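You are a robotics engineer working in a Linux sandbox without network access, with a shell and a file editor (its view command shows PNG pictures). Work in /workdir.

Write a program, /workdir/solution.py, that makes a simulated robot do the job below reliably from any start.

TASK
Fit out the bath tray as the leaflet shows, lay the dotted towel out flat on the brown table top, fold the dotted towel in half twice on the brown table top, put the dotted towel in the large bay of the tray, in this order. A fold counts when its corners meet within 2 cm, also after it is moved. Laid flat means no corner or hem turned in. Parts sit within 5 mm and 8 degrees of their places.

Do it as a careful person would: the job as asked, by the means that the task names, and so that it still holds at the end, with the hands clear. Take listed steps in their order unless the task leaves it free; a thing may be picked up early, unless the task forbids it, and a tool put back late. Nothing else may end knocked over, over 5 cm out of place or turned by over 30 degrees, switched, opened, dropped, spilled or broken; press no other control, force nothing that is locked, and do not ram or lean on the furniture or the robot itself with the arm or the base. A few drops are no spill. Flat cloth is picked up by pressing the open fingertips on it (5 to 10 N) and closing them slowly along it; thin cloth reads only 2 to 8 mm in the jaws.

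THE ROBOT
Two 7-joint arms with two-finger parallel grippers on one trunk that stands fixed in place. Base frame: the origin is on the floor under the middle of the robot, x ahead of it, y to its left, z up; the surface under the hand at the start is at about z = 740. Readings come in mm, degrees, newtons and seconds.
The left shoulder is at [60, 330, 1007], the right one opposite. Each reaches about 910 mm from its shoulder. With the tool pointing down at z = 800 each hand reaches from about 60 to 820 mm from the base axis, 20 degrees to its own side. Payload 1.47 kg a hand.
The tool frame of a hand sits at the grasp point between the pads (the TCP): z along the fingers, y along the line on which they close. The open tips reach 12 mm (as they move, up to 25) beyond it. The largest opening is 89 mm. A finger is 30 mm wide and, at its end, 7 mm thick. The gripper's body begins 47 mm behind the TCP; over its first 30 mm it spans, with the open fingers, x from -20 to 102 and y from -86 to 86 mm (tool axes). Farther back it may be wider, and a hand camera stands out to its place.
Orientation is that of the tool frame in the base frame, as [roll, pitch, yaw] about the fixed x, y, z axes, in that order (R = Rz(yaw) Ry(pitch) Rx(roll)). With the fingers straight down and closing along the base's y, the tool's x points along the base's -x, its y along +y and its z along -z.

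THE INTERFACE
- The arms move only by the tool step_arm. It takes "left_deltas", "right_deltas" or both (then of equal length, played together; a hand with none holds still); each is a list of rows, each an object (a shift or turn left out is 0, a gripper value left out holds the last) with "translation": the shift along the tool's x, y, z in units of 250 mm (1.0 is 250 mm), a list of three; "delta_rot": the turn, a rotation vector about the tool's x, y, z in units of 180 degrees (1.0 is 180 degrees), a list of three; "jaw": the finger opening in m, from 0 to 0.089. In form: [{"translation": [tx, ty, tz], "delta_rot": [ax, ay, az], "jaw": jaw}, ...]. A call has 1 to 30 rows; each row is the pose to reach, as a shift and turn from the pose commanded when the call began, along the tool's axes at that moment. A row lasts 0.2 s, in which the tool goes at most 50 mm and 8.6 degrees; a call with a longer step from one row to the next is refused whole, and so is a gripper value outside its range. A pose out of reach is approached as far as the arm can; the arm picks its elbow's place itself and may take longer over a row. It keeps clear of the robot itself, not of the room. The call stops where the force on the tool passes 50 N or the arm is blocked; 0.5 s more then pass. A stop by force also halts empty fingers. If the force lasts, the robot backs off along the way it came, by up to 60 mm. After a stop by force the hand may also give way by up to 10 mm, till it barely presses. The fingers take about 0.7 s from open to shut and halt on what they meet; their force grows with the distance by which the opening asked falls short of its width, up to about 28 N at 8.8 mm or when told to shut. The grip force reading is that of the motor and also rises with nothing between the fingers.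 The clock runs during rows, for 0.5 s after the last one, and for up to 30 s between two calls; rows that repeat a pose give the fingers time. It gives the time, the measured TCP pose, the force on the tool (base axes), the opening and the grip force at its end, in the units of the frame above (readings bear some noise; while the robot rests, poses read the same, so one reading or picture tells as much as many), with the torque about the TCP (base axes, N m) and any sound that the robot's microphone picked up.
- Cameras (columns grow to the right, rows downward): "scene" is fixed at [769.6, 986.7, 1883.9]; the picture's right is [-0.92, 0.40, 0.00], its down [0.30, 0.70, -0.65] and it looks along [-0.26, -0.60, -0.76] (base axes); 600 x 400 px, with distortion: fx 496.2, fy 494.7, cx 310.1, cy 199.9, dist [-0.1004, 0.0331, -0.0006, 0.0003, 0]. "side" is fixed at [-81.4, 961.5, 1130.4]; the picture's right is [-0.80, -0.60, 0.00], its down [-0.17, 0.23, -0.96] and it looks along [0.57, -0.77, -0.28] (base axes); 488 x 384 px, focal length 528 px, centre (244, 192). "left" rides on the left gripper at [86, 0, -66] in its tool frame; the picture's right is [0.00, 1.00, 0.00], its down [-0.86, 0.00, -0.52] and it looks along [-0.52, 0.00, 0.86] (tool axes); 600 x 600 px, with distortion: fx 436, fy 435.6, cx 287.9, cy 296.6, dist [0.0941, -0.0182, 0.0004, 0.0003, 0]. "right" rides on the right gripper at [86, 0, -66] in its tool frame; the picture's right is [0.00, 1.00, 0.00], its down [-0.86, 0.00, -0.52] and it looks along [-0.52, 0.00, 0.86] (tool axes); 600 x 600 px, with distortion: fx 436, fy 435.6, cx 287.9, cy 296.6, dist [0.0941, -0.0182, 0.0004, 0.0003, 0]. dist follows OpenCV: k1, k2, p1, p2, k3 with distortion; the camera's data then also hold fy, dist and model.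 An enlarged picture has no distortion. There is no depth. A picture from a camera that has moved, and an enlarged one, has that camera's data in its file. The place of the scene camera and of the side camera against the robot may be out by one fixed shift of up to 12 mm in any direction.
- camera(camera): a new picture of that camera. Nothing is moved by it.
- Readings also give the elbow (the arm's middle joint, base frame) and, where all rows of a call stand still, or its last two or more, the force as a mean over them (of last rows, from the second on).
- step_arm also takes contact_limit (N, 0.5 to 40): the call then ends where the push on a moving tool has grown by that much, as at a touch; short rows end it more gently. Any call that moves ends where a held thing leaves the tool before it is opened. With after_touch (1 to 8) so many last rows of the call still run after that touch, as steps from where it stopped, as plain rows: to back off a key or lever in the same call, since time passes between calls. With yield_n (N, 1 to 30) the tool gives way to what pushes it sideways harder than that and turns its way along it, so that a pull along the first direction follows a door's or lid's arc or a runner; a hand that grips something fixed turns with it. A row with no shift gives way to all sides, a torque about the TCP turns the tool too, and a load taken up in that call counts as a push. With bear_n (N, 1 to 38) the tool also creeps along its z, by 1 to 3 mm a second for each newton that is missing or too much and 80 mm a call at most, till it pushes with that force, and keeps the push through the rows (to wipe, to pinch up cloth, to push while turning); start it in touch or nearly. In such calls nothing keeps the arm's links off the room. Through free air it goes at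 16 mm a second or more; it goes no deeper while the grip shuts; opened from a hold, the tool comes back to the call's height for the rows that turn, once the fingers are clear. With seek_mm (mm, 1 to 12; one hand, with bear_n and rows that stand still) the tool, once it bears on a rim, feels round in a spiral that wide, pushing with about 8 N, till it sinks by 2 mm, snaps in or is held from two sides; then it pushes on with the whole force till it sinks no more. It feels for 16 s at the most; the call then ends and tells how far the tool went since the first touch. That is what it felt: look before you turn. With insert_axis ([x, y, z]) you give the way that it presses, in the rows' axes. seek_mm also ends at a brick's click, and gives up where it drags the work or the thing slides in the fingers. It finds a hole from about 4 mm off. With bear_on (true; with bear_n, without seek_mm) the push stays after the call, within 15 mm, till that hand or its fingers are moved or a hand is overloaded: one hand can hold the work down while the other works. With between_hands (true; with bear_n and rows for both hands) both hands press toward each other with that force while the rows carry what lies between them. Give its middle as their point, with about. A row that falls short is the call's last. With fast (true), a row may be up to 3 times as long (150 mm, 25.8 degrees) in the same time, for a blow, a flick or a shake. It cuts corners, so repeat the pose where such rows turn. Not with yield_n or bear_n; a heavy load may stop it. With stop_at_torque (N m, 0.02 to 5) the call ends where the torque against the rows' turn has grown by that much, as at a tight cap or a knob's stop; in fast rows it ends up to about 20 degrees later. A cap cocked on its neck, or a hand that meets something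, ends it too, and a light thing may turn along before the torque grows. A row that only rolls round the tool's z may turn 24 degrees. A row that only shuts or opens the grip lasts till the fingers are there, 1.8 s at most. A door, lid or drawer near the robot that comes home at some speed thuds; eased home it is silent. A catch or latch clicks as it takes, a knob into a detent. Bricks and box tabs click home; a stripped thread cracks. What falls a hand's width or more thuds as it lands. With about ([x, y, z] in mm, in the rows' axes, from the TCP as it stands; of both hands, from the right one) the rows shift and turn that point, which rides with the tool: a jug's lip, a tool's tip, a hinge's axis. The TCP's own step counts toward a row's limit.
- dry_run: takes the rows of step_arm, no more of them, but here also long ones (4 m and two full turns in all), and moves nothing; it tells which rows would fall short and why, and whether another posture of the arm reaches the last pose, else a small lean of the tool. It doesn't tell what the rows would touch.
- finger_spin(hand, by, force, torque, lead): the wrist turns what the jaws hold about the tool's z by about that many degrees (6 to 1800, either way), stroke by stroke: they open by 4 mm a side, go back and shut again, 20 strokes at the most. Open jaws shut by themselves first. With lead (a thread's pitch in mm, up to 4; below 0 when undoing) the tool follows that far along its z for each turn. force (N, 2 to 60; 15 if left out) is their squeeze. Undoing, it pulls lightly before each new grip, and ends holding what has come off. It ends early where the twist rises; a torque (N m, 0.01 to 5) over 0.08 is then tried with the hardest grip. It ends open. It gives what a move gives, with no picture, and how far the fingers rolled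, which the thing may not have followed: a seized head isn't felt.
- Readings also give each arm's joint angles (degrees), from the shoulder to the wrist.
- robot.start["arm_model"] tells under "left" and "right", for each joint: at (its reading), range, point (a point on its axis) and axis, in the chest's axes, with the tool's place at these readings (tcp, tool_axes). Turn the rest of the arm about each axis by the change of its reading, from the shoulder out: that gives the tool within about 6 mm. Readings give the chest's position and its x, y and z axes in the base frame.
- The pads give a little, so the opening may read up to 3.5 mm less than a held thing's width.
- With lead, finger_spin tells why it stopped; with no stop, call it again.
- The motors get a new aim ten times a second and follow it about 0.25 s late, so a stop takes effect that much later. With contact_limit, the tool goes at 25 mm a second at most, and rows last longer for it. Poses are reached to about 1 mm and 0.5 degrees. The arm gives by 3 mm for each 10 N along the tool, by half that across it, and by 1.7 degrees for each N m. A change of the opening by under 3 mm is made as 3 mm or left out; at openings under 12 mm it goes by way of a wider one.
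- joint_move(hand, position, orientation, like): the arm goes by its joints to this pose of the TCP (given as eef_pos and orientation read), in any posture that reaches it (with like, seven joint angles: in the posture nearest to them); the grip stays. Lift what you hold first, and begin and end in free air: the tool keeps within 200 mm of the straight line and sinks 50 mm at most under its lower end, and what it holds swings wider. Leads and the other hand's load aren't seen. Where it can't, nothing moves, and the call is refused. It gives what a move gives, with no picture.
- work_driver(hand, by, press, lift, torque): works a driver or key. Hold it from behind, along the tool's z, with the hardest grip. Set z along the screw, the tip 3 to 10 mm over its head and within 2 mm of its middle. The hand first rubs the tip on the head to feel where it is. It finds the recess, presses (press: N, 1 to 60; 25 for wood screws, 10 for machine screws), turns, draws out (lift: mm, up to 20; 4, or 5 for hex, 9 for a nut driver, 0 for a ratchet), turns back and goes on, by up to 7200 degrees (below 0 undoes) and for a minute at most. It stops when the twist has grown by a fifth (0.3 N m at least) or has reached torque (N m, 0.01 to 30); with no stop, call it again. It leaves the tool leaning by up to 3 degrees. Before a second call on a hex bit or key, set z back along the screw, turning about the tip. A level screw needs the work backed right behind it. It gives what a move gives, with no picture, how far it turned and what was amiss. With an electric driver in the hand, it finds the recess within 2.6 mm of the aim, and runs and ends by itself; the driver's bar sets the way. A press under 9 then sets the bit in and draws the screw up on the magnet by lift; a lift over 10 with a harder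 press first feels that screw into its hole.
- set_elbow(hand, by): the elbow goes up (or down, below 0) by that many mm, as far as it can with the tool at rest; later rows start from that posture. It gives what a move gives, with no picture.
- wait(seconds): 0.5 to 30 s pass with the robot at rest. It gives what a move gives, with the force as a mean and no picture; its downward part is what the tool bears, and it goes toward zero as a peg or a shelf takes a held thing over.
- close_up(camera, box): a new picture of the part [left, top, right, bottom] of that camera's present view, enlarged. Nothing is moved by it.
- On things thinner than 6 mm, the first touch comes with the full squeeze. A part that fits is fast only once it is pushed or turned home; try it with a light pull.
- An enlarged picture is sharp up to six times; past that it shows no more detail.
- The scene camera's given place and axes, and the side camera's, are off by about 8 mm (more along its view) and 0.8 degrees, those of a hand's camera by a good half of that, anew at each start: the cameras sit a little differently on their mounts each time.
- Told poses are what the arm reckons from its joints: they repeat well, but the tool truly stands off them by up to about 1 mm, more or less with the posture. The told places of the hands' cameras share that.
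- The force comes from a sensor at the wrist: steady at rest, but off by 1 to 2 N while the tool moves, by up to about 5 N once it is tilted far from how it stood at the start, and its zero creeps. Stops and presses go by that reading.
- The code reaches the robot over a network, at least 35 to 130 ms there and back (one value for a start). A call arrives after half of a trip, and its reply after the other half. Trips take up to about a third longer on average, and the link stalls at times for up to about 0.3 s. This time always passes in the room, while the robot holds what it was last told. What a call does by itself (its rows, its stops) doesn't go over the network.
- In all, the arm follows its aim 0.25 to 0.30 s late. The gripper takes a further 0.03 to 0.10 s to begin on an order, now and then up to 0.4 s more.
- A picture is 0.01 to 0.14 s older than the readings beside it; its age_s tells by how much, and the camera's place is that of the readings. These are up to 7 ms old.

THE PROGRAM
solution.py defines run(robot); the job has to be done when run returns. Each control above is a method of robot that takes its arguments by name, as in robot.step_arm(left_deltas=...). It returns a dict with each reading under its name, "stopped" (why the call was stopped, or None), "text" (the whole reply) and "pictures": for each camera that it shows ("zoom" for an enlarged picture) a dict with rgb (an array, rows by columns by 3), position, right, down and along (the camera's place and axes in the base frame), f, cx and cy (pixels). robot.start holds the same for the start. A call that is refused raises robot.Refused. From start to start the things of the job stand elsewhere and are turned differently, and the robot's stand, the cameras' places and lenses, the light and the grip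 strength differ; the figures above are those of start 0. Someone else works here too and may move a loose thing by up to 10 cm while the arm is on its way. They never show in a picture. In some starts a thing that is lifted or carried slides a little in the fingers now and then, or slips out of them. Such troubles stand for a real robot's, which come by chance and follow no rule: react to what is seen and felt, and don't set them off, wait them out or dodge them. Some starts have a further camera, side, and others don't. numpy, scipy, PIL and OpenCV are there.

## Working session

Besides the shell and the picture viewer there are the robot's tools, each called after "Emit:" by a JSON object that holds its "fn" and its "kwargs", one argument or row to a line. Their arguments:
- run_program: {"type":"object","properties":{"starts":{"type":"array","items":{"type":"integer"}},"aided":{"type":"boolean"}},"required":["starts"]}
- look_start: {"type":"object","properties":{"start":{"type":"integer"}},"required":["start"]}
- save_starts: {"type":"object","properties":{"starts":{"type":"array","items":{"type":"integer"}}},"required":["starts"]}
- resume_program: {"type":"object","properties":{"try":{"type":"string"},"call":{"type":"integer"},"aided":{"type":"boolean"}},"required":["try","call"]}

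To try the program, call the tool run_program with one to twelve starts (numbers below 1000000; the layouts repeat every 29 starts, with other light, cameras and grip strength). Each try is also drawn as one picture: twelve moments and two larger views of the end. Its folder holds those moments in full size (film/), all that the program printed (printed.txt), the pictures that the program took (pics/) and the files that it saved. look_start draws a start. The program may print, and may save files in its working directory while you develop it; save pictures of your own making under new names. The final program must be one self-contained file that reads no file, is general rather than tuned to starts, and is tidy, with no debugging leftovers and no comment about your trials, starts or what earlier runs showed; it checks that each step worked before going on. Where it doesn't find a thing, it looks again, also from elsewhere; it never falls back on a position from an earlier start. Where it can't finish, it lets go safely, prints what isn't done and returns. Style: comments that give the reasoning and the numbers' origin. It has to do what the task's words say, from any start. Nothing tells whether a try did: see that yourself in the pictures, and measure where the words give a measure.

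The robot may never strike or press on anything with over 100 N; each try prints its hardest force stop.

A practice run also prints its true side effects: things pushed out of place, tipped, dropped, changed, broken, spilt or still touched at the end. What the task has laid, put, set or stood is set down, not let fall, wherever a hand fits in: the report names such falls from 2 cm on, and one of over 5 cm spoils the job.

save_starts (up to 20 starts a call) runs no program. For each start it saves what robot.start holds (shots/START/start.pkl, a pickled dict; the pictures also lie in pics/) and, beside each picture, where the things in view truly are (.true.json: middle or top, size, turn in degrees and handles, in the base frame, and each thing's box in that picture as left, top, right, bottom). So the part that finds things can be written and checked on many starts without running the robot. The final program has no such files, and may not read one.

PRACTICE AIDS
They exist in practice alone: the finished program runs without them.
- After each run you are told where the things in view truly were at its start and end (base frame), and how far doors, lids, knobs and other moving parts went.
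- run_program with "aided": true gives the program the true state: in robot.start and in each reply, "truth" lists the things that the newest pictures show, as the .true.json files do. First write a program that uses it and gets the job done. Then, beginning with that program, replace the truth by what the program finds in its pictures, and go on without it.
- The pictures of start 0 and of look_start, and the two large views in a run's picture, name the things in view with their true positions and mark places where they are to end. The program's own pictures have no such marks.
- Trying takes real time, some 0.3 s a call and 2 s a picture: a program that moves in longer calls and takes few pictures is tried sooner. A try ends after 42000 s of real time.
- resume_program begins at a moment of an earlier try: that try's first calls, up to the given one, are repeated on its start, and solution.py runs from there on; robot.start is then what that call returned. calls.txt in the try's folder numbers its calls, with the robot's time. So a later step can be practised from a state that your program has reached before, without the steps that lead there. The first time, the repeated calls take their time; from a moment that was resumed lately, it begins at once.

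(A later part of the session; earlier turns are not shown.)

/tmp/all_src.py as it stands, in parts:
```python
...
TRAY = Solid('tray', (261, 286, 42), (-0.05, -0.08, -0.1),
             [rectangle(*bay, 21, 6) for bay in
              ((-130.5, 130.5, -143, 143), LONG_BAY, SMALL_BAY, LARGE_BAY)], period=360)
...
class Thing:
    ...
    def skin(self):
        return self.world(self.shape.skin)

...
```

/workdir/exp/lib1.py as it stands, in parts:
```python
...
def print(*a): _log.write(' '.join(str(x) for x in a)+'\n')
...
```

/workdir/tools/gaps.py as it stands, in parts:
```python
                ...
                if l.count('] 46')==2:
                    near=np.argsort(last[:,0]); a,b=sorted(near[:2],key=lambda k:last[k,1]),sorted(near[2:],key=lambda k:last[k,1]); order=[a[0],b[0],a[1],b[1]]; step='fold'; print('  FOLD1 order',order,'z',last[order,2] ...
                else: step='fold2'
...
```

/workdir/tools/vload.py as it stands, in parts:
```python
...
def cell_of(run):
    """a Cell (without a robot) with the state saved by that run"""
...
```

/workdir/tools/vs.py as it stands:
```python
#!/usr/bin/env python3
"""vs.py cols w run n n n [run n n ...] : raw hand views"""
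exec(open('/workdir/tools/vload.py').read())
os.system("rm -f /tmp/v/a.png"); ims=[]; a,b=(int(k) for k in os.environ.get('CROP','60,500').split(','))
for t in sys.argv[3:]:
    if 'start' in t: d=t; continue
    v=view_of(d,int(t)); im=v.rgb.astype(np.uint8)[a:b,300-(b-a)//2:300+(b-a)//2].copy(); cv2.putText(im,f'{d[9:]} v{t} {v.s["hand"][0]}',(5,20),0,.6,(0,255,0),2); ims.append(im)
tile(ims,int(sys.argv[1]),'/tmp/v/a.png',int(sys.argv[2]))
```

```bash
cd /workdir && sed -n 1,255p src/e_cell.py
```

```text
# ---------------------------------------------------------------------------------------------
# What stands where, and how to move and look among it
# ---------------------------------------------------------------------------------------------

PARTS = (SOAP, DISH, GREEN, ORANGE, PLAIN, STAND)   # easiest first: each one found is masked out
SHOULDERS = grid([135], [*range(-330, -200, 30), *range(210, 331, 30)], range(950, 1071, 30))
PLATE = grid(range(30, 151, 10), range(-330, 331, 10), [TABLE])  # on which the arms stand

# Camera places and forward leans from which the hands see the table, well above the leaflet.
LOOKOUTS = {'left': [((520, 330, 1220), 20), ((420, 480, 1180), 20), ((740, 420, 1200), 26),
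                     ((700, 160, 1200), 26)],
            'right': [((520, -330, 1220), 20), ((720, -200, 1200), 32)]}
MORE_LOOKOUTS = {'left': [((560, 560, 1150), 20), ((430, 120, 1150), 20), ((760, 300, 1120), 42)],
                 'right': [((500, -60, 1150), 20), ((620, -440, 1150), 26)]}


def camera_pose(hand, eye, heading, lean):
    """The pose that puts the hand's camera at `eye`."""
    pose = np.array([*eye, heading, *lean], float)
    return in_range(hand, shifted(pose, -tool_axes(pose) @ LENS))


def hand_blocks(opening):
    """Blocks round the fingertips, fingers, knuckles, body, camera and wrist (tool axes)."""
    tip, half = tip_length(opening), opening / 2
    return np.array([[(-15, -half - 12, tip - 40), (15, half + 12, tip)],
                     [(-18, -half - 24, tip - 55), (18, half + 24, tip - 40)],
                     [(-18, -half - 42, -110), (18, half + 42, tip - 55)],
                     [(-25, -55, -110), (40, 55, -47)],
                     [(40, -27, -110), (108, 27, -47)],
                     [(-48, -48, -300), (60, 48, -110)]])


def hand_parts(pose, opening):
    """Points all over each of those blocks."""
    return [pose[:3] + grid(*np.linspace(low, high, 6).T) @ tool_axes(pose).T
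            for low, high in hand_blocks(opening)]


def clearance(pose, opening, points, floor=True):
    """The least gap between the hand and these points, or between its body and the table."""
    axes, blocks = tool_axes(pose), hand_blocks(opening)
    local = (points - pose[:3]) @ axes
    outside = np.maximum(blocks[:, :1] - local, local - blocks[:, 1:])
    lowest = pose[2] + (blocks[1:] * axes[2]).min(1).sum(1).min()
    return min(norm(np.maximum(outside, 0)).min(initial=500), lowest - TABLE * floor)


class Cell(Arms):
    """The robot with its picture of the table."""

    def __init__(self, robot):
        super().__init__(robot)
        self.cameras = {hand: Camera() for hand in SIDE}
        self.things = {}                    # by shape, as last seen
        self.loads = {}                     # by hand: the part it holds, in the tool's axes
        self.lost = {}                      # by shape: where a missing part last was
        self.leaflet = self.walls = np.empty((0, 3))
        self.heap = np.empty((0, 3))        # points over the crumpled towel
        self.table_edge = None

    # Moving ------------------------------------------------------------------------------------

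    def obstacles(self, *but):
        skins = [thing.skin for shape, thing in self.things.items() if shape not in but]
        return np.vstack([SHOULDERS, self.leaflet, self.walls, *skins])

    def hand_parts(self, hand):
        return hand_parts(self.pose(hand), self.opening(hand))

    def load_at(self, hand, pose):
        load, axes = self.loads[hand], tool_axes(pose)
        return Thing(load.shape, pose[:3] + axes @ load.centre, axes @ load.axes)

    def routes(self, hand, start, goal):
        """Ways from one pose to another: straight, then ever higher and farther round.

        With a load, round is better than over: what slips from low down mostly stays standing.
        """
        yield [goal]
        detours = ((0, 0), (-100, 0), (-50, 120), (-200, 0), (-50, 250), (80, 120), (100, 0))
        dislike = 5 if hand in self.loads else 0.5
        ways = sorted(itertools.product(detours, (0, 20, 45, 90, 150)),
                      key=lambda way: norm(way[0]) + dislike * way[1])
        for (ahead, aside), rise in ways:
            height = max(start[2], goal[2]) + rise
            first, last = lifted_to(start, height), lifted_to(goal, height)
            middle = (first[:3] + last[:3]) / 2 + [ahead, SIDE[hand] * aside, 0]
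            detour = [np.array([*middle, *end[3:]]) for end in (first, last)] if ahead else []
            yield [shifted((start + goal) / 2, [ahead, SIDE[hand] * aside, rise]), goal]
            yield [first, *detour, last, goal]
            if detour:
                yield [*detour, goal]

    def travel(self, hand, goal, opening=None):
        """Go through free air, by the first route that keeps the hand and its load clear."""
        self.mind_elbow(hand)
        points = np.vstack([self.obstacles(), *self.hand_parts(OTHER[hand])])
        tree, heap = cKDTree(points), cKDTree(self.heap)
        widest = max(self.opening(hand), opening or 0)

        def gap(pose):
            if not 2 < spare_reach(hand, pose) < 518 or abs(wrist_roll(hand, pose)) > 175:
                return -50.0
            # If need be, the towel may be brushed.
            gaps = [clearance(pose, widest, points), clearance(pose, widest, self.heap) + 2]
            if hand in self.loads:
                load = self.load_at(hand, pose)
                gaps += [tree.query(load.skin)[0].min(), heap.query(load.skin)[0].min() + 2,
                         load.skin[:, 2].min() - TABLE,
                         load.centre[0] - self.table_edge]      # never over the floor
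            return min(gaps)

        start = self.pose(hand)
        ends = [(end[:3], max(gap(end) - 2, 1)) for end in (start, goal)]

        def room(pose):
            """The share of the wanted gap; that is 16, but less close to a cramped end."""
            return gap(pose) / min(16, *(had + norm(pose[:3] - end) / 10 for end, had in ends))

        best = (0, None)
        for route in self.routes(hand, start, goal):
            poses = [pose for a, b in zip([start, *route], route)
                     for pose in np.linspace(a, b, int(abs(b - a).max() / 20) + 2)[1:]]
            shares = list(itertools.takewhile(lambda share: share > best[0], map(room, poses)))
            if len(shares) == len(poses):
                best = (min(shares), route)
            if best[0] >= 1:
                break
        if best[1] is None:
            raise Trouble(f'there is no clear way for the {hand} hand')
        self.move({hand: best[1]}, opening=opening)

    def park(self, hand):
        """Wait out on the arm's own side, out of the other hand's way and sight."""
        tray = self.things[TRAY].centre[1]
        place = at_height((380, tray - 140) if hand == 'right' else
                          (min(self.table_edge + 60, 380), max(tray + 890, 540)), 1020)
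        if norm(place - self.place(hand)) > 20:
            roll = np.clip(wrist_roll(hand, self.pose(hand)), -120, 120)
            heading = angle_of(place - shoulder(hand)) + SIDE[hand] * (180 + roll)
            self.travel(hand, np.array([*place, heading, 0, 0]), OPEN)
            if abs(self.readings[hand + '_joint angles'][2]) > 25:      # the upper arm is twisted
                with contextlib.suppress(Trouble):
                    self.by_joints(hand, self.pose(hand))

    # Looking -----------------------------------------------------------------------------------

    def look(self, hand):
        camera = self.cameras[hand]
        picture = self.call('camera', camera=hand)['pictures'][hand]
        view = View(picture, camera, self.place(hand), self.axes(hand), self.opening(hand))
        if camera.table_tones is None:
            # The upper half of the first view is mostly table, and what lies on it is paler.
            pixels = tones(blur(view.rgb[:300], 2)).reshape(-1, 3)
            camera.table_tones = np.median(pixels[pixels[:, 2] < np.quantile(pixels[:, 2], 0.7)], 0)
        return view

    def look_from(self, hand, eye, lean):
        self.travel(hand, camera_pose(hand, eye, 180, (lean, 0)), OPEN)
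        return self.look(hand)

    def scan(self, hand, lookouts):
        self.park(OTHER[hand])
        return [self.look_from(hand, *lookout) for lookout in lookouts[hand]]

    def look_at(self, hand, point, distance, heading, slant=31):
        """View a point from about this heading, `slant` degrees off the vertical."""
        points = np.vstack([self.obstacles(), self.heap, *self.hand_parts(OTHER[hand])])
        changes = grid(np.arange(-180, 180, 15), (0, -15, 15, -30), (0, 60, 120))
        for spin, tip, farther in sorted(changes, key=lambda change: abs(change) @ [1, 2, 0.5]):
            ahead = toward(heading + spin)
            way = toward(slant + tip)
            eye = point - (distance + farther) * np.array([*ahead * way[1], -way[0]])
            pose = camera_pose(hand, eye, heading + spin, ahead * (slant + tip - 31))
            if reachable(hand, pose) and clearance(pose, OPEN, points) > 20:
                self.travel(hand, pose, OPEN)
                return self.look(hand)
        raise Trouble(f'the {hand} hand cannot get a view of {np.round(point)}')

    def covers(self, shape):
        """What may hide part of this shape from a camera above, or be taken for it."""
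        known = self.things.get(shape)
        top = known.skin[:, 2].max() if known else TABLE
        others = [thing.skin for thing in self.things.values() if thing.shape not in (shape, TRAY)]
        others += [self.things[TRAY].world(wall) for wall in TRAY_WALLS]
        loads = [self.load_at(hand, self.pose(hand)).skin for hand in self.loads]
        pictured = [] if known else [self.leaflet]
        return [skin for skin in others if skin[:, 2].max() > top + 3] + loads + pictured

    def recheck(self, view, shape):
        """Update a thing from this view, as it may have been moved; tells if it was found.

        The tray's many parallel edges also match a little way off, so its place is kept while
        it still fits there.
        """
        known, covers = self.things[shape], self.covers(shape)
        if shape is TRAY:
            thing = confirm(view, known, 2, covers, STILL, 0.3)
            if is_sure(thing, 1.3):
                return True
        else:
            thing = confirm(view, known, 15, covers)
        if not is_sure(thing, 1.6):
            guess, step = known, 2.5 if shape is TRAY else 1.3
            for radius in (130, 40):
                guess = search(view, guess, radius, min(known.period / 2, 45), step, covers)
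            guess = confirm(view, guess, 8, covers)
            thing = best_of([thing, guess]) if is_sure(guess) else thing
        if not is_sure(thing, 0.4 if norm(thing.centre - known.centre) < 4 else 1):
            return False
        for part in list(self.things.values()):
            if shape is TRAY and part.sunk:
                self.things[part.shape] = part.riding(known, thing)
        self.things[shape] = thing
        return True

    def view_tray(self, heading=165):
        """A fresh picture of the narrow bays from end to end, which also updates the tray."""
        self.park('left')
        for distance in (290, 420):
            view = self.look_at('right', self.things[TRAY].world([10, 75, 35]), distance, heading)
            if self.recheck(view, TRAY):
                return view
        raise Trouble('the tray is no longer where it was')

    def matches(self, views, shape, rests):
        """Likely places of a missing part anywhere on the table, the best first."""
        guesses = [Thing.on_table(shape, (self.table_edge + 330, 100), rest) for rest in rests]
        found = [seek(view, guess, np.array([330, 680]), self.covers(shape))
                 for view, guess in itertools.product(views, guesses)]
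        return sorted((each for each in found if is_sure(each, 0.7)), key=lambda each: -each.score)

    def examine(self, shape, place):
        """Look for a missing part near this place; tells if it was found.

        One picture fits several ways of resting, but only the true one fits from all sides.
        """
        hand = 'left' if place[1] > 0 else 'right'
        self.park(OTHER[hand])
        views = self.circle_over(hand, at_height(place, TABLE + 20), 310)
        covers = self.covers(shape)
        in_tray = (abs(self.things[TRAY].local(place)) < TRAY.size / 2)[:2].all()
        on_towel = norm((self.heap - place)[:, :2]).min(initial=99) < 30
        lifts = (0, 6, 14, 24) if on_towel else (0, 6) if in_tray else [0]
        found = []
        for view, rest, lift in itertools.product(views[::2], shape.rests, lifts):
            thing = seek(view, Thing.on_table(shape, place, rest).moved(lift * UP), 120, covers)
            if is_sure(thing, 0.6):
                thing.score = np.mean([confirm(each, thing, 2, covers, STILL).score
                                       for each in views])
                found.append(thing)
        if is_sure(best_of(found), 0.9):
```

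```bash
cd /workdir && cat > /tmp/lf.py <<'E'
exec(open('/workdir/tools/vload.py').read())
seen={}
for d in sorted(glob.glob('/workdir/runs/03[2-8]_start*')):
    r=os.path.basename(d); k=int(r.split('start')[1].split('_')[0])%29
    if not os.path.exists(d+'/state.pkl'): continue
    try: c=cell_of(r)
    except Exception as e: continue
    if TRAY not in c.things or not len(c.leaflet): continue
    seen[k]=(r,c)
for k,(r,c) in sorted(seen.items()):
    ty=c.things[TRAY].skin[:,1].max(); e=c.table_edge; L=c.leaflet-[e,ty,740]; low=L[L[:,2]<30]; j=low[:,1].argmax()
    print(k,r,f'edge {e:.0f} ty {ty:.0f} leaflet x {L[:,0].min():.0f}..{L[:,0].max():.0f} y {L[:,1].min():.0f}..{L[:,1].max():.0f} z {L[:,2].max():.0f}; leftmost low {low[j,:2].round()}', 'min x of those with y>30:', L[L[:,1]>30,0].min(initial=999).round())
E
python3 /tmp/lf.py; grep -n "leaflet" src/d_scene.py src/e_cell.py | head; cat src/z_run.py; cat tools/mocktest.py | head -70; cat exp/r.py | head -40
```

```text
0 038_start232 edge 296 ty -106 leaflet x 355..581 y -183..254 z 265; leftmost low [389. 254.] min x of those with y>30: 371.0
1 036_start204 edge 344 ty -156 leaflet x 391..606 y 11..444 z 265; leftmost low [584. 444.] min x of those with y>30: 391.0
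2 038_start234 edge 195 ty -107 leaflet x 412..627 y -3..430 z 265; leftmost low [605. 430.] min x of those with y>30: 412.0
3 038_start235 edge 344 ty -203 leaflet x 353..600 y -187..259 z 265; leftmost low [545. 259.] min x of those with y>30: 353.0
4 038_start236 edge 394 ty -256 leaflet x 351..608 y -29..420 z 265; leftmost low [541. 420.] min x of those with y>30: 351.0
5 038_start237 edge 344 ty -256 leaflet x 381..585 y -87..342 z 265; leftmost low [393. 342.] min x of those with y>30: 385.0
6 038_start238 edge 346 ty -306 leaflet x 351..608 y -215..234 z 265; leftmost low [541. 234.] min x of those with y>30: 351.0
8 038_start240 edge 395 ty -157 leaflet x 477..681 y -163..266 z 265; leftmost low [670. 266.] min x of those with y>30: 477.0
9 036_start183 edge 390 ty -157 leaflet x 326..562 y -203..239 z 265; leftmost low [370. 239.] min x of those with y>30: 349.0
10 038_start242 edge 246 ty -256 leaflet x 358..573 y -94..340 z 265; leftmost low [551. 340.] min x of those with y>30: 358.0
11 038_start243 edge 396 ty -206 leaflet x 403..618 y -171..262 z 265; leftmost low [425. 262.] min x of those with y>30: 414.0
13 038_start245 edge 396 ty -307 leaflet x 448..663 y -32..401 z 265; leftmost low [470. 401.] min x of those with y>30: 451.0
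14 038_start246 edge 295 ty -206 leaflet x 445..671 y 10..447 z 265; leftmost low [638. 447.] min x of those with y>30: 445.0
16 038_start248 edge 246 ty -157 leaflet x 327..594 y -163..289 z 265; leftmost low [517. 289.] min x of those with y>30: 327.0
17 036_start220 edge 394 ty -207 leaflet x 346..670 y -93..371 z 265; leftmost low [488. 371.] min x of those with y>30: 371.0
21 036_start224 edge 394 ty -306 leaflet x 456..660 y -45..383 z 265; leftmost low [468. 383.] min x of those with y>30: 458.0
22 035_start167 edge 390 ty -306 leaflet x 358..573 y -2..432 z 265; leftmost low [551. 432.] min x of those with y>30: 358.0
24 036_start198 edge 396 ty -156 leaflet x 477..670 y -89..335 z 265; leftmost low [477. 335.] min x of those with y>30: 477.0
25 032_start141 edge 342 ty -204 leaflet x 341..637 y -54..405 z 265; leftmost low [451. 405.] min x of those with y>30: 352.0
26 036_start200 edge 294 ty -207 leaflet x 351..666 y -181..282 z 265; leftmost low [535. 282.] min x of those with y>30: 351.0
src/d_scene.py:65:def find_leaflet(views, low, high, covers):
src/d_scene.py:66:    """Points on the leaflet, a 420 wide board that leans back from a foot plate 193 deep.
src/e_cell.py:11:# Camera places and forward leans from which the hands see the table, well above the leaflet.
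src/e_cell.py:60:        self.leaflet = self.walls = np.empty((0, 3))
src/e_cell.py:68:        return np.vstack([SHOULDERS, self.leaflet, self.walls, *skins])
src/e_cell.py:190:        pictured = [] if known else [self.leaflet]
src/e_cell.py:312:        """Find the tray, the table's edge, the leaflet and the parts, and calibrate the cameras."""
src/e_cell.py:346:        self.find_leaflet(views)
src/e_cell.py:358:    def find_leaflet(self, views):
src/e_cell.py:364:            leaflet = find_leaflet(views, low, high, [self.things[TRAY].skin])


def run(robot):
    cell = Cell(robot)
    for _ in range(3):
        try:
            cell.survey()
            break
        except TROUBLES as trouble:
            print(f'Trying again: {trouble}.')
    else:
        print('Not done: the table could not be surveyed, so nothing was touched.')
        return
    for shape in Fitter(cell).fit_out():
        print(f'Not done: the {shape.name} is not in its place.')
    if not Folder(cell).run():
        print('Not done: the towel does not lie folded in the large bay.')
exec(open('/workdir/tools/mock.py').read())
import traceback
np.set_printoptions(suppress=True,linewidth=200)
for k,case in CASES.items():
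    if len(sys.argv)>1 and str(k) not in sys.argv[1:]: continue
    r,c=mock_cell(*case); t0=time.time(); f=Folder(c); c.view_tray=lambda: c.look_at('right', c.things[TRAY].world([-25, 95, 35]), 210, 180); print('##',k,case[:2],f.corner,f.corner-case[:2]-[320,0],'cpu %.1f'%(time.time()-t0),end=' ')
    r.towel=(f.corner+[-160,205],0.5,r.towel[2]); f.true_up=lambda *a: False
    _p=c.play
    def play(paths,op,**k):
        if sys._getframe(1).f_code.co_name=='iron': r.ironed+=len(paths)
        return _p(paths,op,**k)
    c.play=play; _i=f.iron
    def iron(e,*a,**k):
        r.ironed=0; _i(e,*a,**k)
        if r.ironed<len(e): r.log.append(f'call - ironed {r.ironed}/{len(e)}')
    f.iron=iron
    def attempt(name,fn):
        r.log.clear()
        try: fn()
        except Exception: print('\n   FAIL',name,[x.name for x in traceback.extract_tb(sys.exc_info()[2])][2:],sys.exc_info()[1],end=''); f.holds={}; [c.glide({h:lifted_to(c.pose(h),max(900,c.place(h)[2]))}) for h in SIDE]
        seen={}; [seen.setdefault(l.split()[1],l) for l in r.log]; [print('\n   ',name,l,end='') for l in list(seen.values())[:2]]
    FULL=os.environ.get('FULL'); globals()['SQUARE']=int(os.environ.get('SQ',1))
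    for sp in (440,360,270,360) if FULL else ():
        r.spans=[sp]; attempt(f'spread{sp}',f.spread)
    for h,i in (('left',1),('right',0)) if FULL else ():
        F=f.overview(520).frame(); c.park('left'); attempt('draw'+h,lambda:(f.take(Pinch(h,F[i],SIDE[h])),f.draw_out(h)))
    F=f.overview(520).frame()
    for a,b in ((0,1),(2,3)) if FULL else (): attempt(f'tug{a}{b}',lambda:f.slide({'right':F[a],'left':F[b]},{'right':[(0,-8)],'left':[(0,8)]}))
    [attempt('iron',lambda:f.iron(cs)) for cs in by_hands(F,range(4)) if FULL]
    off=np.array(eval(os.environ.get('OFF','0,0'))); r.towel=(r.towel[0]+off,0.5,r.towel[2])
    def slide(c_,s_,*a):
        _s(c_,s_,*a)
        if sys._getframe(1).f_code.co_name in ('stow','inspect'): r.towel=(r.towel[0]+s_['right'][-1],*r.towel[1:])
        else: r.log.append(f'call slide {s_}')
    _s=f.slide; f.slide=slide; Cloth.stray=lambda s,c: np.array([-3.,2.])
    attempt('fold1',lambda:r.log.append('call spread!') if f.smooth()==f.spread else 0); r.towel=(f.corner+off+[-240,205],0.5,(160,410))
    attempt('fold2',f.fold_again); r.towel=(f.corner+off+[-240,102.5],0.5,(160,205))
    attempt('slide',f.stow); attempt('stow',lambda:r.log.append('call notstowed!') if f.stow()!=f.inspect else 0)
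    r.towel=(f.centre+[0,-40],0.5,(205,160)); attempt('inspect1',f.inspect); attempt('inspect',lambda:r.log.append('call unfold!') if f.inspect() else 0)
    attempt('unfold',f.unfold)
    print(' sim',round(r.t),'cpu',round(time.time()-t0))


# ---- resume experiment helpers
def resumed(robot, run):
    cell = Cell(robot); load_state(cell, f'/workdir/runs/{run}_start{START}/state.pkl'); f = Folder(cell); f.folds = 0
    f.centre = np.array(true('dotted towel')['centre'][:2], float); return cell, f
def peek(cell, tag):
    for cam in ('scene', 'left', 'right'):
        cell.call('camera', camera=cam)
        if true('dotted towel'): break
    print('PEEK', tag, _tw())
def tcorners(): return np.array(true('dotted towel')['own_corners'], float)
def stroke(cell, hand, place, inward, gap, start=60, end=-15, step=12):
    ps = [Pinch(hand, Tip(place, inward), fc, 36) for fc in (1, -1)]
    p = min(ps, key=lambda p: abs(p.pose[3] - cell.pose(hand)[3]) + 1000 * (1 - p.inward @ p.tip.inward)); h = p.pose[3]
    P = lambda d, z: tip_pose(hand, at_height(p.tip.bite(d), TABLE + z), h)
    cell.travel(hand, P(13, 120), 0); cell.look(hand)
    cell.move({hand: [P(start, 20), P(start, gap)]}); cell.move({hand: [P(end, gap)]}, step=step); cell.move({hand: [P(end, 30), P(13, 120)]}); cell.look(hand)
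def _hung(self):
    for h in self.holds: self.cell.look(h)
    self.cell.call('camera', camera='side' if 'side' in _pickle.load(open(f'/workdir/shots/{START}/start.pkl', 'rb'))['pictures'] else 'scene'); print('PEEK hung', _tw())
def closeups(f, places, z=5):
    for p in places: f.cell.look_at('left', at_height(p, TABLE + z), 200, 180, 15)
def calibrate_left(cell):
    keep = dict(cell.things); cell.look('left'); cell.look_from('left', *LOOKOUTS['left'][0]); shapes = [k for k in (DISH, SOAP, GREEN, ORANGE) if true(k)]
    for k in shapes: cell.things[k] = Thing(k, true(k)['centre'], turn(UP * (true(k)['yaw'] + 90)))
    cell.calibrate('left', cell.circle_over('left', cell.things[DISH].centre, 290), shapes); cell.things = keep; print('PEEK mount', str(cell.cameras['left'].mount.round(3).tolist())); save_state(cell)
def pk(cell, tag):
    for cam in ('scene', 'side'):
        if cam in _pickle.load(open(f'/workdir/shots/{START}/start.pkl', 'rb'))['pictures']:
            pic = cell.call('camera', camera=cam)['pictures'][cam]
            t = true('dotted towel')
            if t:
                d = np.array(t['centre']) - pic['position']; u, v = (pic['f'] * (d @ pic[k]) / (d @ pic['along']) + pic[c] for k, c in (('right', 'cx'), ('down', 'cy'))); r = pic['f'] * ZOOM / norm(d); H, W = pic['rgb'].shape[:2]
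                z = cell.call('close_up', camera=cam, box=[int(max(u - r, 0)), int(max(v - r, 0)), int(min(u + r, W)), int(min(v + r, H))])['pictures']['zoom']['rgb']
                cv2.imwrite(f'z_{tag}_{cam}.png', z[..., ::-1])
    print('PEEK', tag, _tw())
ZOOM = 220
def old_trail(hand, end, way, drop, heading, base=TABLE, thick=8, extra=60):
    marks = [(drop + extra + 25, drop + 30), (drop * .8 + extra * .6, .8 * drop), (0.42 * drop + extra * .3, 0.38 * drop), (25, thick + 14), (0, thick)]
```

```bash
cd /workdir; CROP=0,600 python3 tools/vs.py 4 400 038_start237 71 72 73 038_start232 67 038_start236 69 70 71 038_start242 66 038_start240 72 73 038_start245 80 81; grep -n "> iron" -A6 runs/038_start237/log.txt | sed -n '/^[0-9]*.\[32[0-9]/p' | cut -c1-220
```

```text
700:[320 712s 2110r] > iron {right:<pt 374,-93 a45 s1.00 f1.0>,left:<pt 375,319 a-44 s1.00 f1.0>} 743.8 64.0
701-[321 713s 2111r]   . step_ r2 [416.6,-50.2,819.7,-44.8,-5.8,-5.7] F[0.4,-0.1,0.1] w13.2 g0 q[-14,25,56,122,-26,55,-77]
702-[322 714s 2112r]   . step_ l2 [419.3,276.6,819.7,46.0,-5.8,5.4] F[-0.1,-0.1,0.2] w13.2 g0 q[-62,-2,73,144,-3,44,-121]
703-[323 715s 2116r]   . step_ l2 [418.9,276.3,774.3,45.3,-5.6,5.6] F[0.0,0.0,0.1] w13.2 g0 q[-54,15,63,144,-29,39,-102] r2 [416.8,-49.9,774.8,-44.8,-5.6,-5.7] F[0.2,-0.1,0.1] w13.2 g0 q[-10,31,50,123,-32,50,-74]
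704-[324 719s 2146r]   . step_ l15 [400.6,294.2,776.8,45.9,1.9,-1.5] F[0.1,0.0,-0.1] w54.4 g0 q[-93,8,95,156,-17,23,-117] r15 [398.1,-68.6,775.9,-44.7,2.0,1.8] F[-0.2,-0.3,-0.2] w54.8 g0 q[-19,21,54,139,-33,30,-73]
705-[325 721s 2154r]   . step_ l2 [400.4,295.9,856.9,45.9,2.0,-2.1] F[0.4,0.1,0.0] w54.4 g0 q[-119,28,122,152,-31,46,-106] r2 [398.9,-67.9,856.1,-44.7,2.0,2.1] F[-0.4,-0.1,-0.1] w54.8 g0 q[-45,0,83,138,1,40,-99]
706-[325 721s 2154r] > fold_again
```

View /tmp/v/a.png

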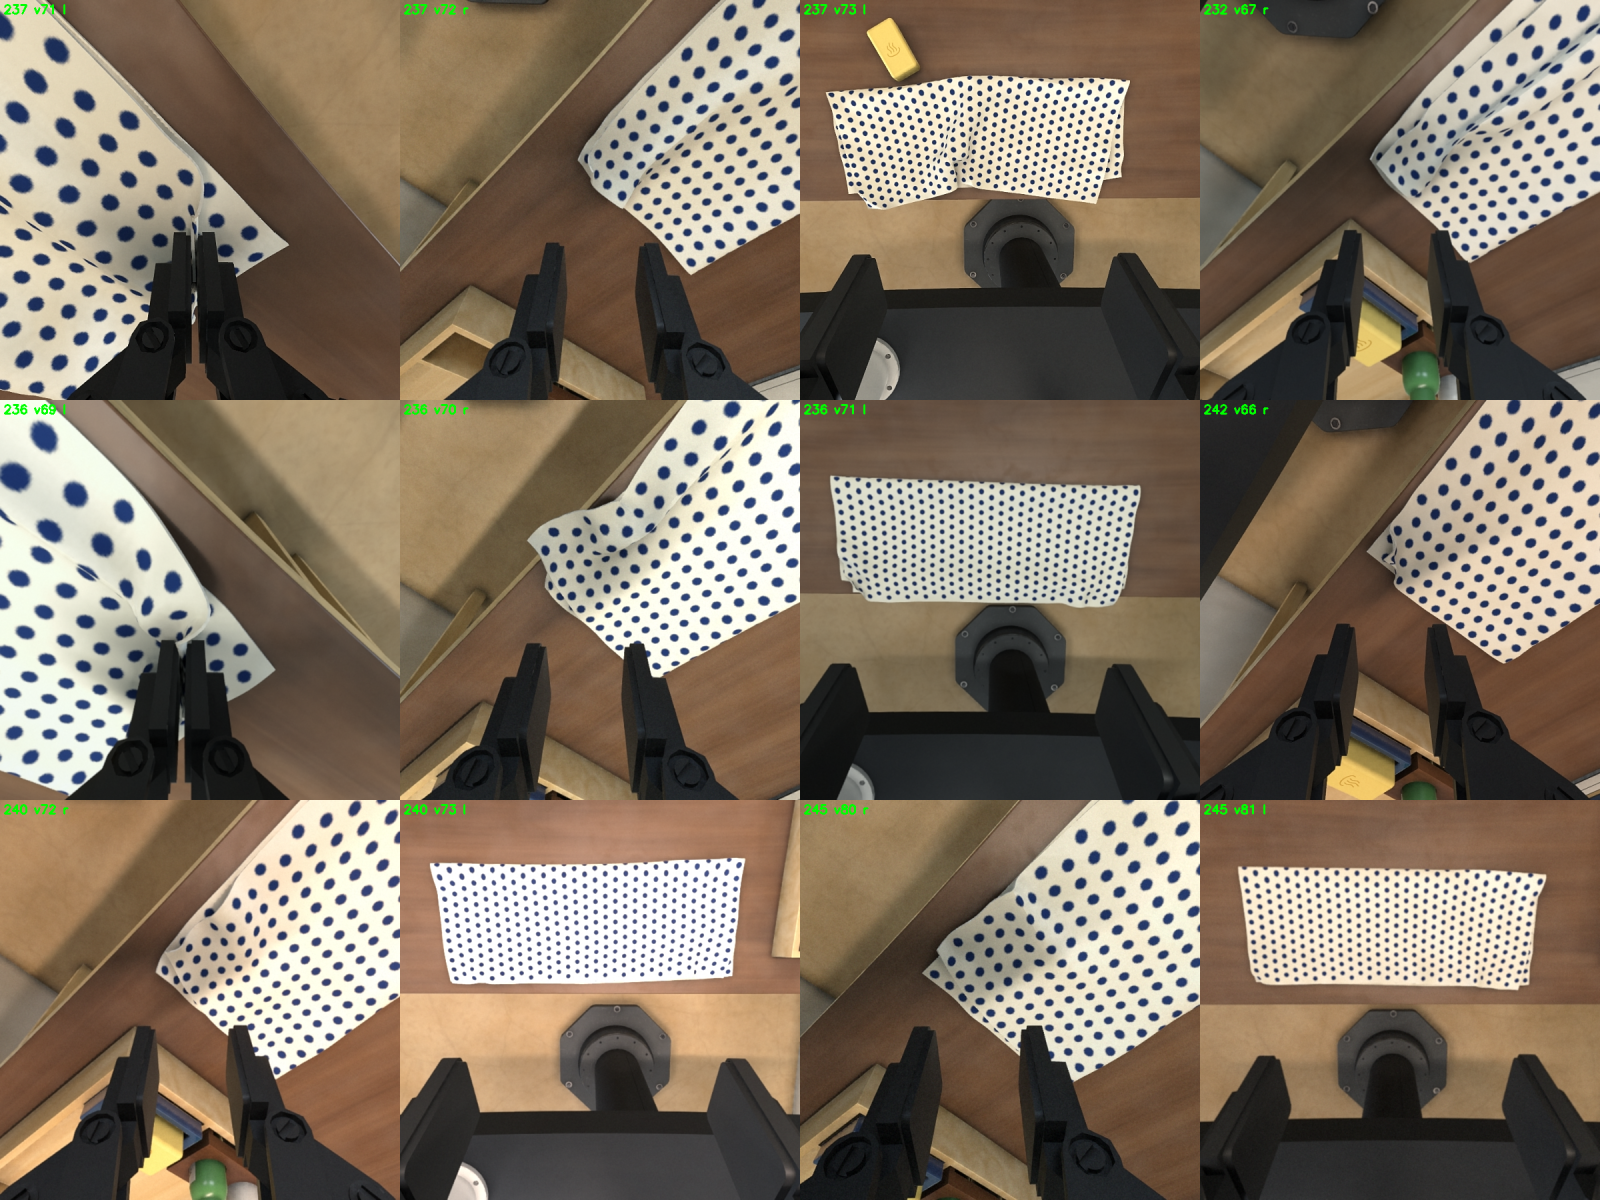

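```bash
cd /workdir && sed -i "s/print('  FOLD1 order',order,'z',last\[order,2\]-740)/print('  FOLD1 z',last[order,2]-740)/" tools/gaps.py && python3 tools/gaps.py $(ls runs | grep -E '^03[256]_') 2>&1 | grep -E "==|fold TOP|fold2 TOP|inspect TOP" | awk '/==/{if(n)print s; s=$2; n=0; f=0;g=0; next} /fold TOP/{ if(f<2){s=s" | "$5$6" "$7" "$8$9" "$10" "$11" "$12; n=1}; f++} END{print s}' | cut -c1-170
```

```text
032_start116 | R[ 6 11]L [ 5 -9]
032_start118 | R[-30 -10] L[ 4 -7] z[1
032_start119 | R[1 7] L[ 0 -4] z[
032_start121 | R[-15 13] L[ 7 -2] z[ | R[-15 13] L[2 1] z[1 2
032_start122 | R[312 25] L[303 7] z[ 3
032_start125 | R[268 -59] L[105 2] z[ 1 | R[268 -59] L[105 2] z[ 1
032_start127 | R[ 2 15]L [ 2 -3]
032_start138 | R[9 8] L[ 0 -31] z[
032_start141 | R[-5 11] L[ 7 -6] z[
035_start145 | R[-3 5] L[-14 -12] z[ 2
035_start148 | R[320 21] L[312 17] z[ 3 | R[320 21] L[312 17] z[ 3
035_start149 | R[-4 6] L[-8 -1] z[1 8
035_start151 | R[6 7] L[ -9 -10] z[1
035_start154 | R[ 2 13]L [ 0 -3]
035_start155 | R[315 13] L[311 12] z[10 12 | R[315 13] L[311 12] z[10 12
035_start161 | R[322 0] L[312 -8] z[ 1 | R[322 0] L[312 -8] z[ 1
035_start171 | R[316 30] L[314 40] z[ 8 | R[316 30] L[314 40] z[ 8
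036_start183 | R[12 -8] L[-15 -10] z[1 2 | R[11 -8] L[-15 -10] z[1 2
036_start184 | R[21 -3] L[ 2 -12] z[ | R[22 -3] L[ 1 -12] z[
036_start190 | R[ 9 -1]L [ 7 -10] | R[ 8 -1]L [ 7 -11]
036_start198 | R[11 7] L[ 0 -4] z[
036_start200 | R[15 -1] L[10 -7] z[1 8 | R[16 -2] L[10 -7] z[1 7
036_start204 | R[10 -1] L[ -5 -10] z[4 | R[10 0] L[-5 -9] z[3 9
036_start207 | R[17 -3] L[-17 -9] z[ 4 | R[18 -2] L[-18 -8] z[ 4
036_start220 | R[12 3] L[-3 -4] z[ 1 | R[11 3] L[-3 -4] z[ 1
036_start224 | R[-4 0] L[ 6 -5] z[ | R[33 4] L[ 7 -13] z[
```

```bash
cd /workdir
cat tools/build.sh; cat tools/sub.py; sed -n 1,200p tools/mock.py | cut -c1-220; grep -n "> fold \[" runs/038_start{240,245,243,236,238}/log.txt | cut -c1-120; grep -n -A1 "> slide" runs/038_start245/log.txt | grep slide | cut -c1-150
```

```text
#!/bin/sh
# build.sh final | build.sh dev [experiment.py ...]
cd /workdir; mode=$1; shift
if [ "$mode" = final ]; then cat src/[a-z]_*.py > solution.py; else cat src/[a-z]_*.py "$@" tools/dev.py > solution.py; fi
python3 -m py_compile solution.py && wc -l solution.py
mkdir -p /tmp/imp && cd /tmp/imp && python3 -c "import runpy; runpy.run_path('/workdir/solution.py')"
def sub(f,a,b,c=1):
    f='/workdir/'+f; s=open(f).read(); assert a in s,(f,a); open(f,'w').write(s.replace(a,b,c))
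def between(f,a,b,new):
    f='/workdir/'+f; s=open(f).read(); i=s.index(a); j=s.index(b,i+1) if b else len(s); open(f,'w').write(s[:i]+new+s[j:])
"""kinematic stand-in for the robot: catches coding errors and infeasible plans before a long run"""
exec(open('/workdir/tools/vload.py').read())
class Mock:
    class Refused(Exception): pass
    def __init__(s, edge, ty):
        s.p={'left':np.array([460,270,1031,180,0,0.]),'right':np.array([460,-270,1031,-180,0,0.])}; s.w={h:88.7 for h in SIDE}; s.t=0; s.n=0
        s.towel=(np.array([edge+175,ty+260]),3,(320,410)); s.spans=[]; s.log=[]
        s.start=s.reply(); s.start['pictures']={}
    def reply(s,stopped=None):
        r={'stopped':stopped,'time_s':s.t,'text':''}
        for h,p in s.p.items():
            r.update({h+'_eef_pos':p[:3].tolist(),h+'_orientation':Rotation.from_matrix(tool_axes(p)).as_euler('xyz',degrees=True).tolist(),h+'_gripper_width':s.w[h],h+'_contact_force':[0,0,3],h+'_finger_force':0,h+'_elb
        return r
    def step_arm(s,contact_limit=None,**k):
        base={h:s.p[h].copy() for h in SIDE if h+'_deltas' in k}; s.t+=.6; s.n+=1
        for i in range(len(k[next(iter(base))+'_deltas'])):
            s.t+=.2
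            for h,b in base.items():
                row=k[h+'_deltas'][i]; A=tool_axes(b)
                q=pose_from(b[:3]+A@np.array(row.get('translation',[0,0,0]))*250,A@turn(np.array(row.get('delta_rot',[0,0,0]))*180),s.p[h][3])
                ang=np.degrees(Rotation.from_matrix(tool_axes(q)@tool_axes(s.p[h]).T).magnitude())
                if norm((q-s.p[h])[:3])>50*(1+2*k.get('fast',0)) or ang>8.6*(1+2*k.get('fast',0)): raise s.Refused(f'row {i} too long')
                if not 0<spare_reach(h,q)<520 or abs(wrist_roll(h,q))>172: s.log.append(f'call {s.n} {h} {q.round()} spare {spare_reach(h,q):.0f} roll {wrist_roll(h,q):.0f}')
                s.p[h]=q
                if 'jaw' in row: s.w[h]=max(row['jaw']*1000,2.5)
            g=clearance(s.p['left'],s.w['left'],np.vstack(hand_parts(s.p['right'],s.w['right'])))
            if g<8: s.log.append(f'call {s.n} hands {g:.0f} {s.p["left"].round()} {s.p["right"].round()} {s.w}')
            W={h:(p[:3]-247*tool_axes(p)[:,2]) for h,p in s.p.items()}; g=min(norm((np.linspace(W[h],shoulder(h))-W[OTHER[h]])[:,:2]).min() for h in SIDE)
            if g<118: s.log.append(f'call {s.n} arms {g:.0f} {s.p["left"].round()} {s.p["right"].round()}')
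            for h in base:
                g=clearance(s.p[h],s.w[h],np.vstack([s.cell.obstacles(),PLATE]),floor=s.p[h][0]>s.cell.table_edge+35)
                if g<2: s.log.append(f'call {s.n} {h} {s.p[h].round()} gap {g:.0f}')
            if contact_limit and len(base)==2 and s.spans and norm((s.p['left']-s.p['right'])[:3])>s.spans[0]: s.spans.pop(0); return s.reply('touch')
            if contact_limit and any(s.p[h][2]-tip_length(s.w[h])<TABLE+2 for h in base): return s.reply('touch')
        return s.reply()
    def joint_move(s,hand,position,orientation,like):
        s.p[hand]=in_range(hand,pose_from(position,Rotation.from_euler('xyz',orientation,degrees=True).as_matrix(),0)); return s.reply()
    def wait(s,seconds): return s.reply()
    def camera(s,camera):
        p=s.p[camera]; A=tool_axes(p); pic=dict(position=p[:3]+A@LENS,right=A@[0,1,0],down=A@[-.857,0,-.515],along=A@[-.515,0,.857],f=436,cx=300,cy=300)
        x,y=np.meshgrid(*[(np.arange(1200)+.5-600)/872]*2); d=x[...,None]*pic['right']+y[...,None]*pic['down']+pic['along']
        P=(pic['position']+d*((743-pic['position'][2])/np.minimum(d[...,2:],-.01)))[...,:2]-s.towel[0]
        v=P@toward(s.towel[1])+s.towel[2][0]/2; u=P@toward(s.towel[1]+90)+s.towel[2][1]/2
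        inside=(u>0)&(v>0)&(v<s.towel[2][0])&(u<s.towel[2][1]); odd=u//13.666%2
        dot=(np.hypot(u%13.666-6.83,(v+6.83*odd)%13.666-6.83)<3.3)&(v>3.5)&(v<s.towel[2][0]-3.5)
        im=np.where(inside[...,None],np.where(dot[...,None],[30,45,95],[235,230,215]),[130,92,70]).astype(np.uint8)
        pic['rgb']=cv2.GaussianBlur(cv2.resize(im,(600,600),interpolation=cv2.INTER_AREA),(0,0),.6)
        r=s.reply(); r['pictures']={camera:pic}; return r
def mock_cell(edge,ty,footR,footL):
    r=Mock(edge,ty); c=r.cell=Cell(r); c.table_edge=edge; c.things[TRAY]=Thing(TRAY,[edge+180,ty-143,761],np.eye(3))
    for st in LEAFLET_STEPS: c.things[st[0]]=Fitter(c).seat(*st)
    a,b=np.add(footR,[edge,ty]),np.add(footL,[edge,ty]); sh,ac=grid(np.linspace(0,1,22),np.linspace(-212,212,30)).T
    c.leaflet=np.vstack([np.stack([sh*155,ac,sh*265],1),np.stack([sh*193,ac,0*sh],1)])@turn(UP*(angle_of(b-a)-90)).T+at_height((a+b)/2,TABLE)
    c.walls=np.vstack([grid([edge+700], np.arange(ty-513, 800, 40), range(740,1400,40)),grid(np.arange(100, edge+700, 40), [ty-513], range(740,1400,40))])
    c.heap=at_height([r.towel[0]],760)
    for cam in c.cameras.values(): cam.table_tones=tones(np.array([130,92,70.]))
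    return r,c
CASES=pickle.load(open('/workdir/tools/rooms.pkl','rb'))
runs/038_start240/log.txt:595:[310 671s 1796r] > fold [right:[<pt 730,-102 a136 s1.00 f1.0>,1] 46,left:[<pt 723,314 a-13
runs/038_start240/log.txt:656:[346 729s 2108r] > fold [right:[<pt 427,307 a-89 s1.00 f1.0>,1] 54,left:[<pt 546,316 a-89 
runs/038_start245/log.txt:686:[345 699s 1856r] > fold [right:[<pt 736,-206 a135 s1.00 f1.0>,1] 46,left:[<pt 741,204 a-13
runs/038_start245/log.txt:750:[384 765s 2183r] > fold [right:[<pt 442,205 a-91 s1.00 f1.0>,1] 54,left:[<pt 562,208 a-91 
runs/038_start243/log.txt:612:[327 666s 1815r] > fold [right:[<pt 724,-124 a134 s1.00 f1.0>,1] 46,left:[<pt 733,283 a-13
runs/038_start243/log.txt:674:[364 730s 2137r] > fold [right:[<pt 438,290 a-92 s1.00 f1.0>,1] 54,left:[<pt 558,293 a-92 
runs/038_start243/log.txt:708:[387 781s 2289r] > fold [right:[<pt 430,273 a-91 s1.00 f1.0>,1] 54,left:[<pt 550,277 a-91 
runs/038_start243/log.txt:742:[410 828s 2439r] > fold [right:[<pt 427,272 a-90 s1.00 f1.0>,1] 54,left:[<pt 547,278 a-90 
runs/038_start236/log.txt:578:[302 638s 1692r] > fold [right:[<pt 718,-131 a133 s1.00 f1.0>,1] 46,left:[<pt 730,277 a-13
runs/038_start236/log.txt:642:[340 706s 2059r] > fold [right:[<pt 399,298 a-91 s1.00 f1.0>,1] 54,left:[<pt 519,302 a-91 
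runs/038_start238/log.txt:626:[347 756s 2581r] > fold [right:[<pt 685,-163 a136 s1.00 f1.0>,1] 46,left:[<pt 679,251 a-13
runs/038_start238/log.txt:699:[391 844s 2976r] > fold [right:[<pt 389,246 a-94 s1.00 f1.0>,1] 54,left:[<pt 509,244 a-94 
runs/038_start238/log.txt:733:[414 896s 3086r] > fold [right:[<pt 382,240 a-93 s1.00 f1.0>,1] 54,left:[<pt 502,239 a-93 
819:[431 853s 2707r] > slide {right:<pt 462,-122 a-1 s1.00 f1.0>} {right:[[-56.2,-0.0]]} 747.6
```

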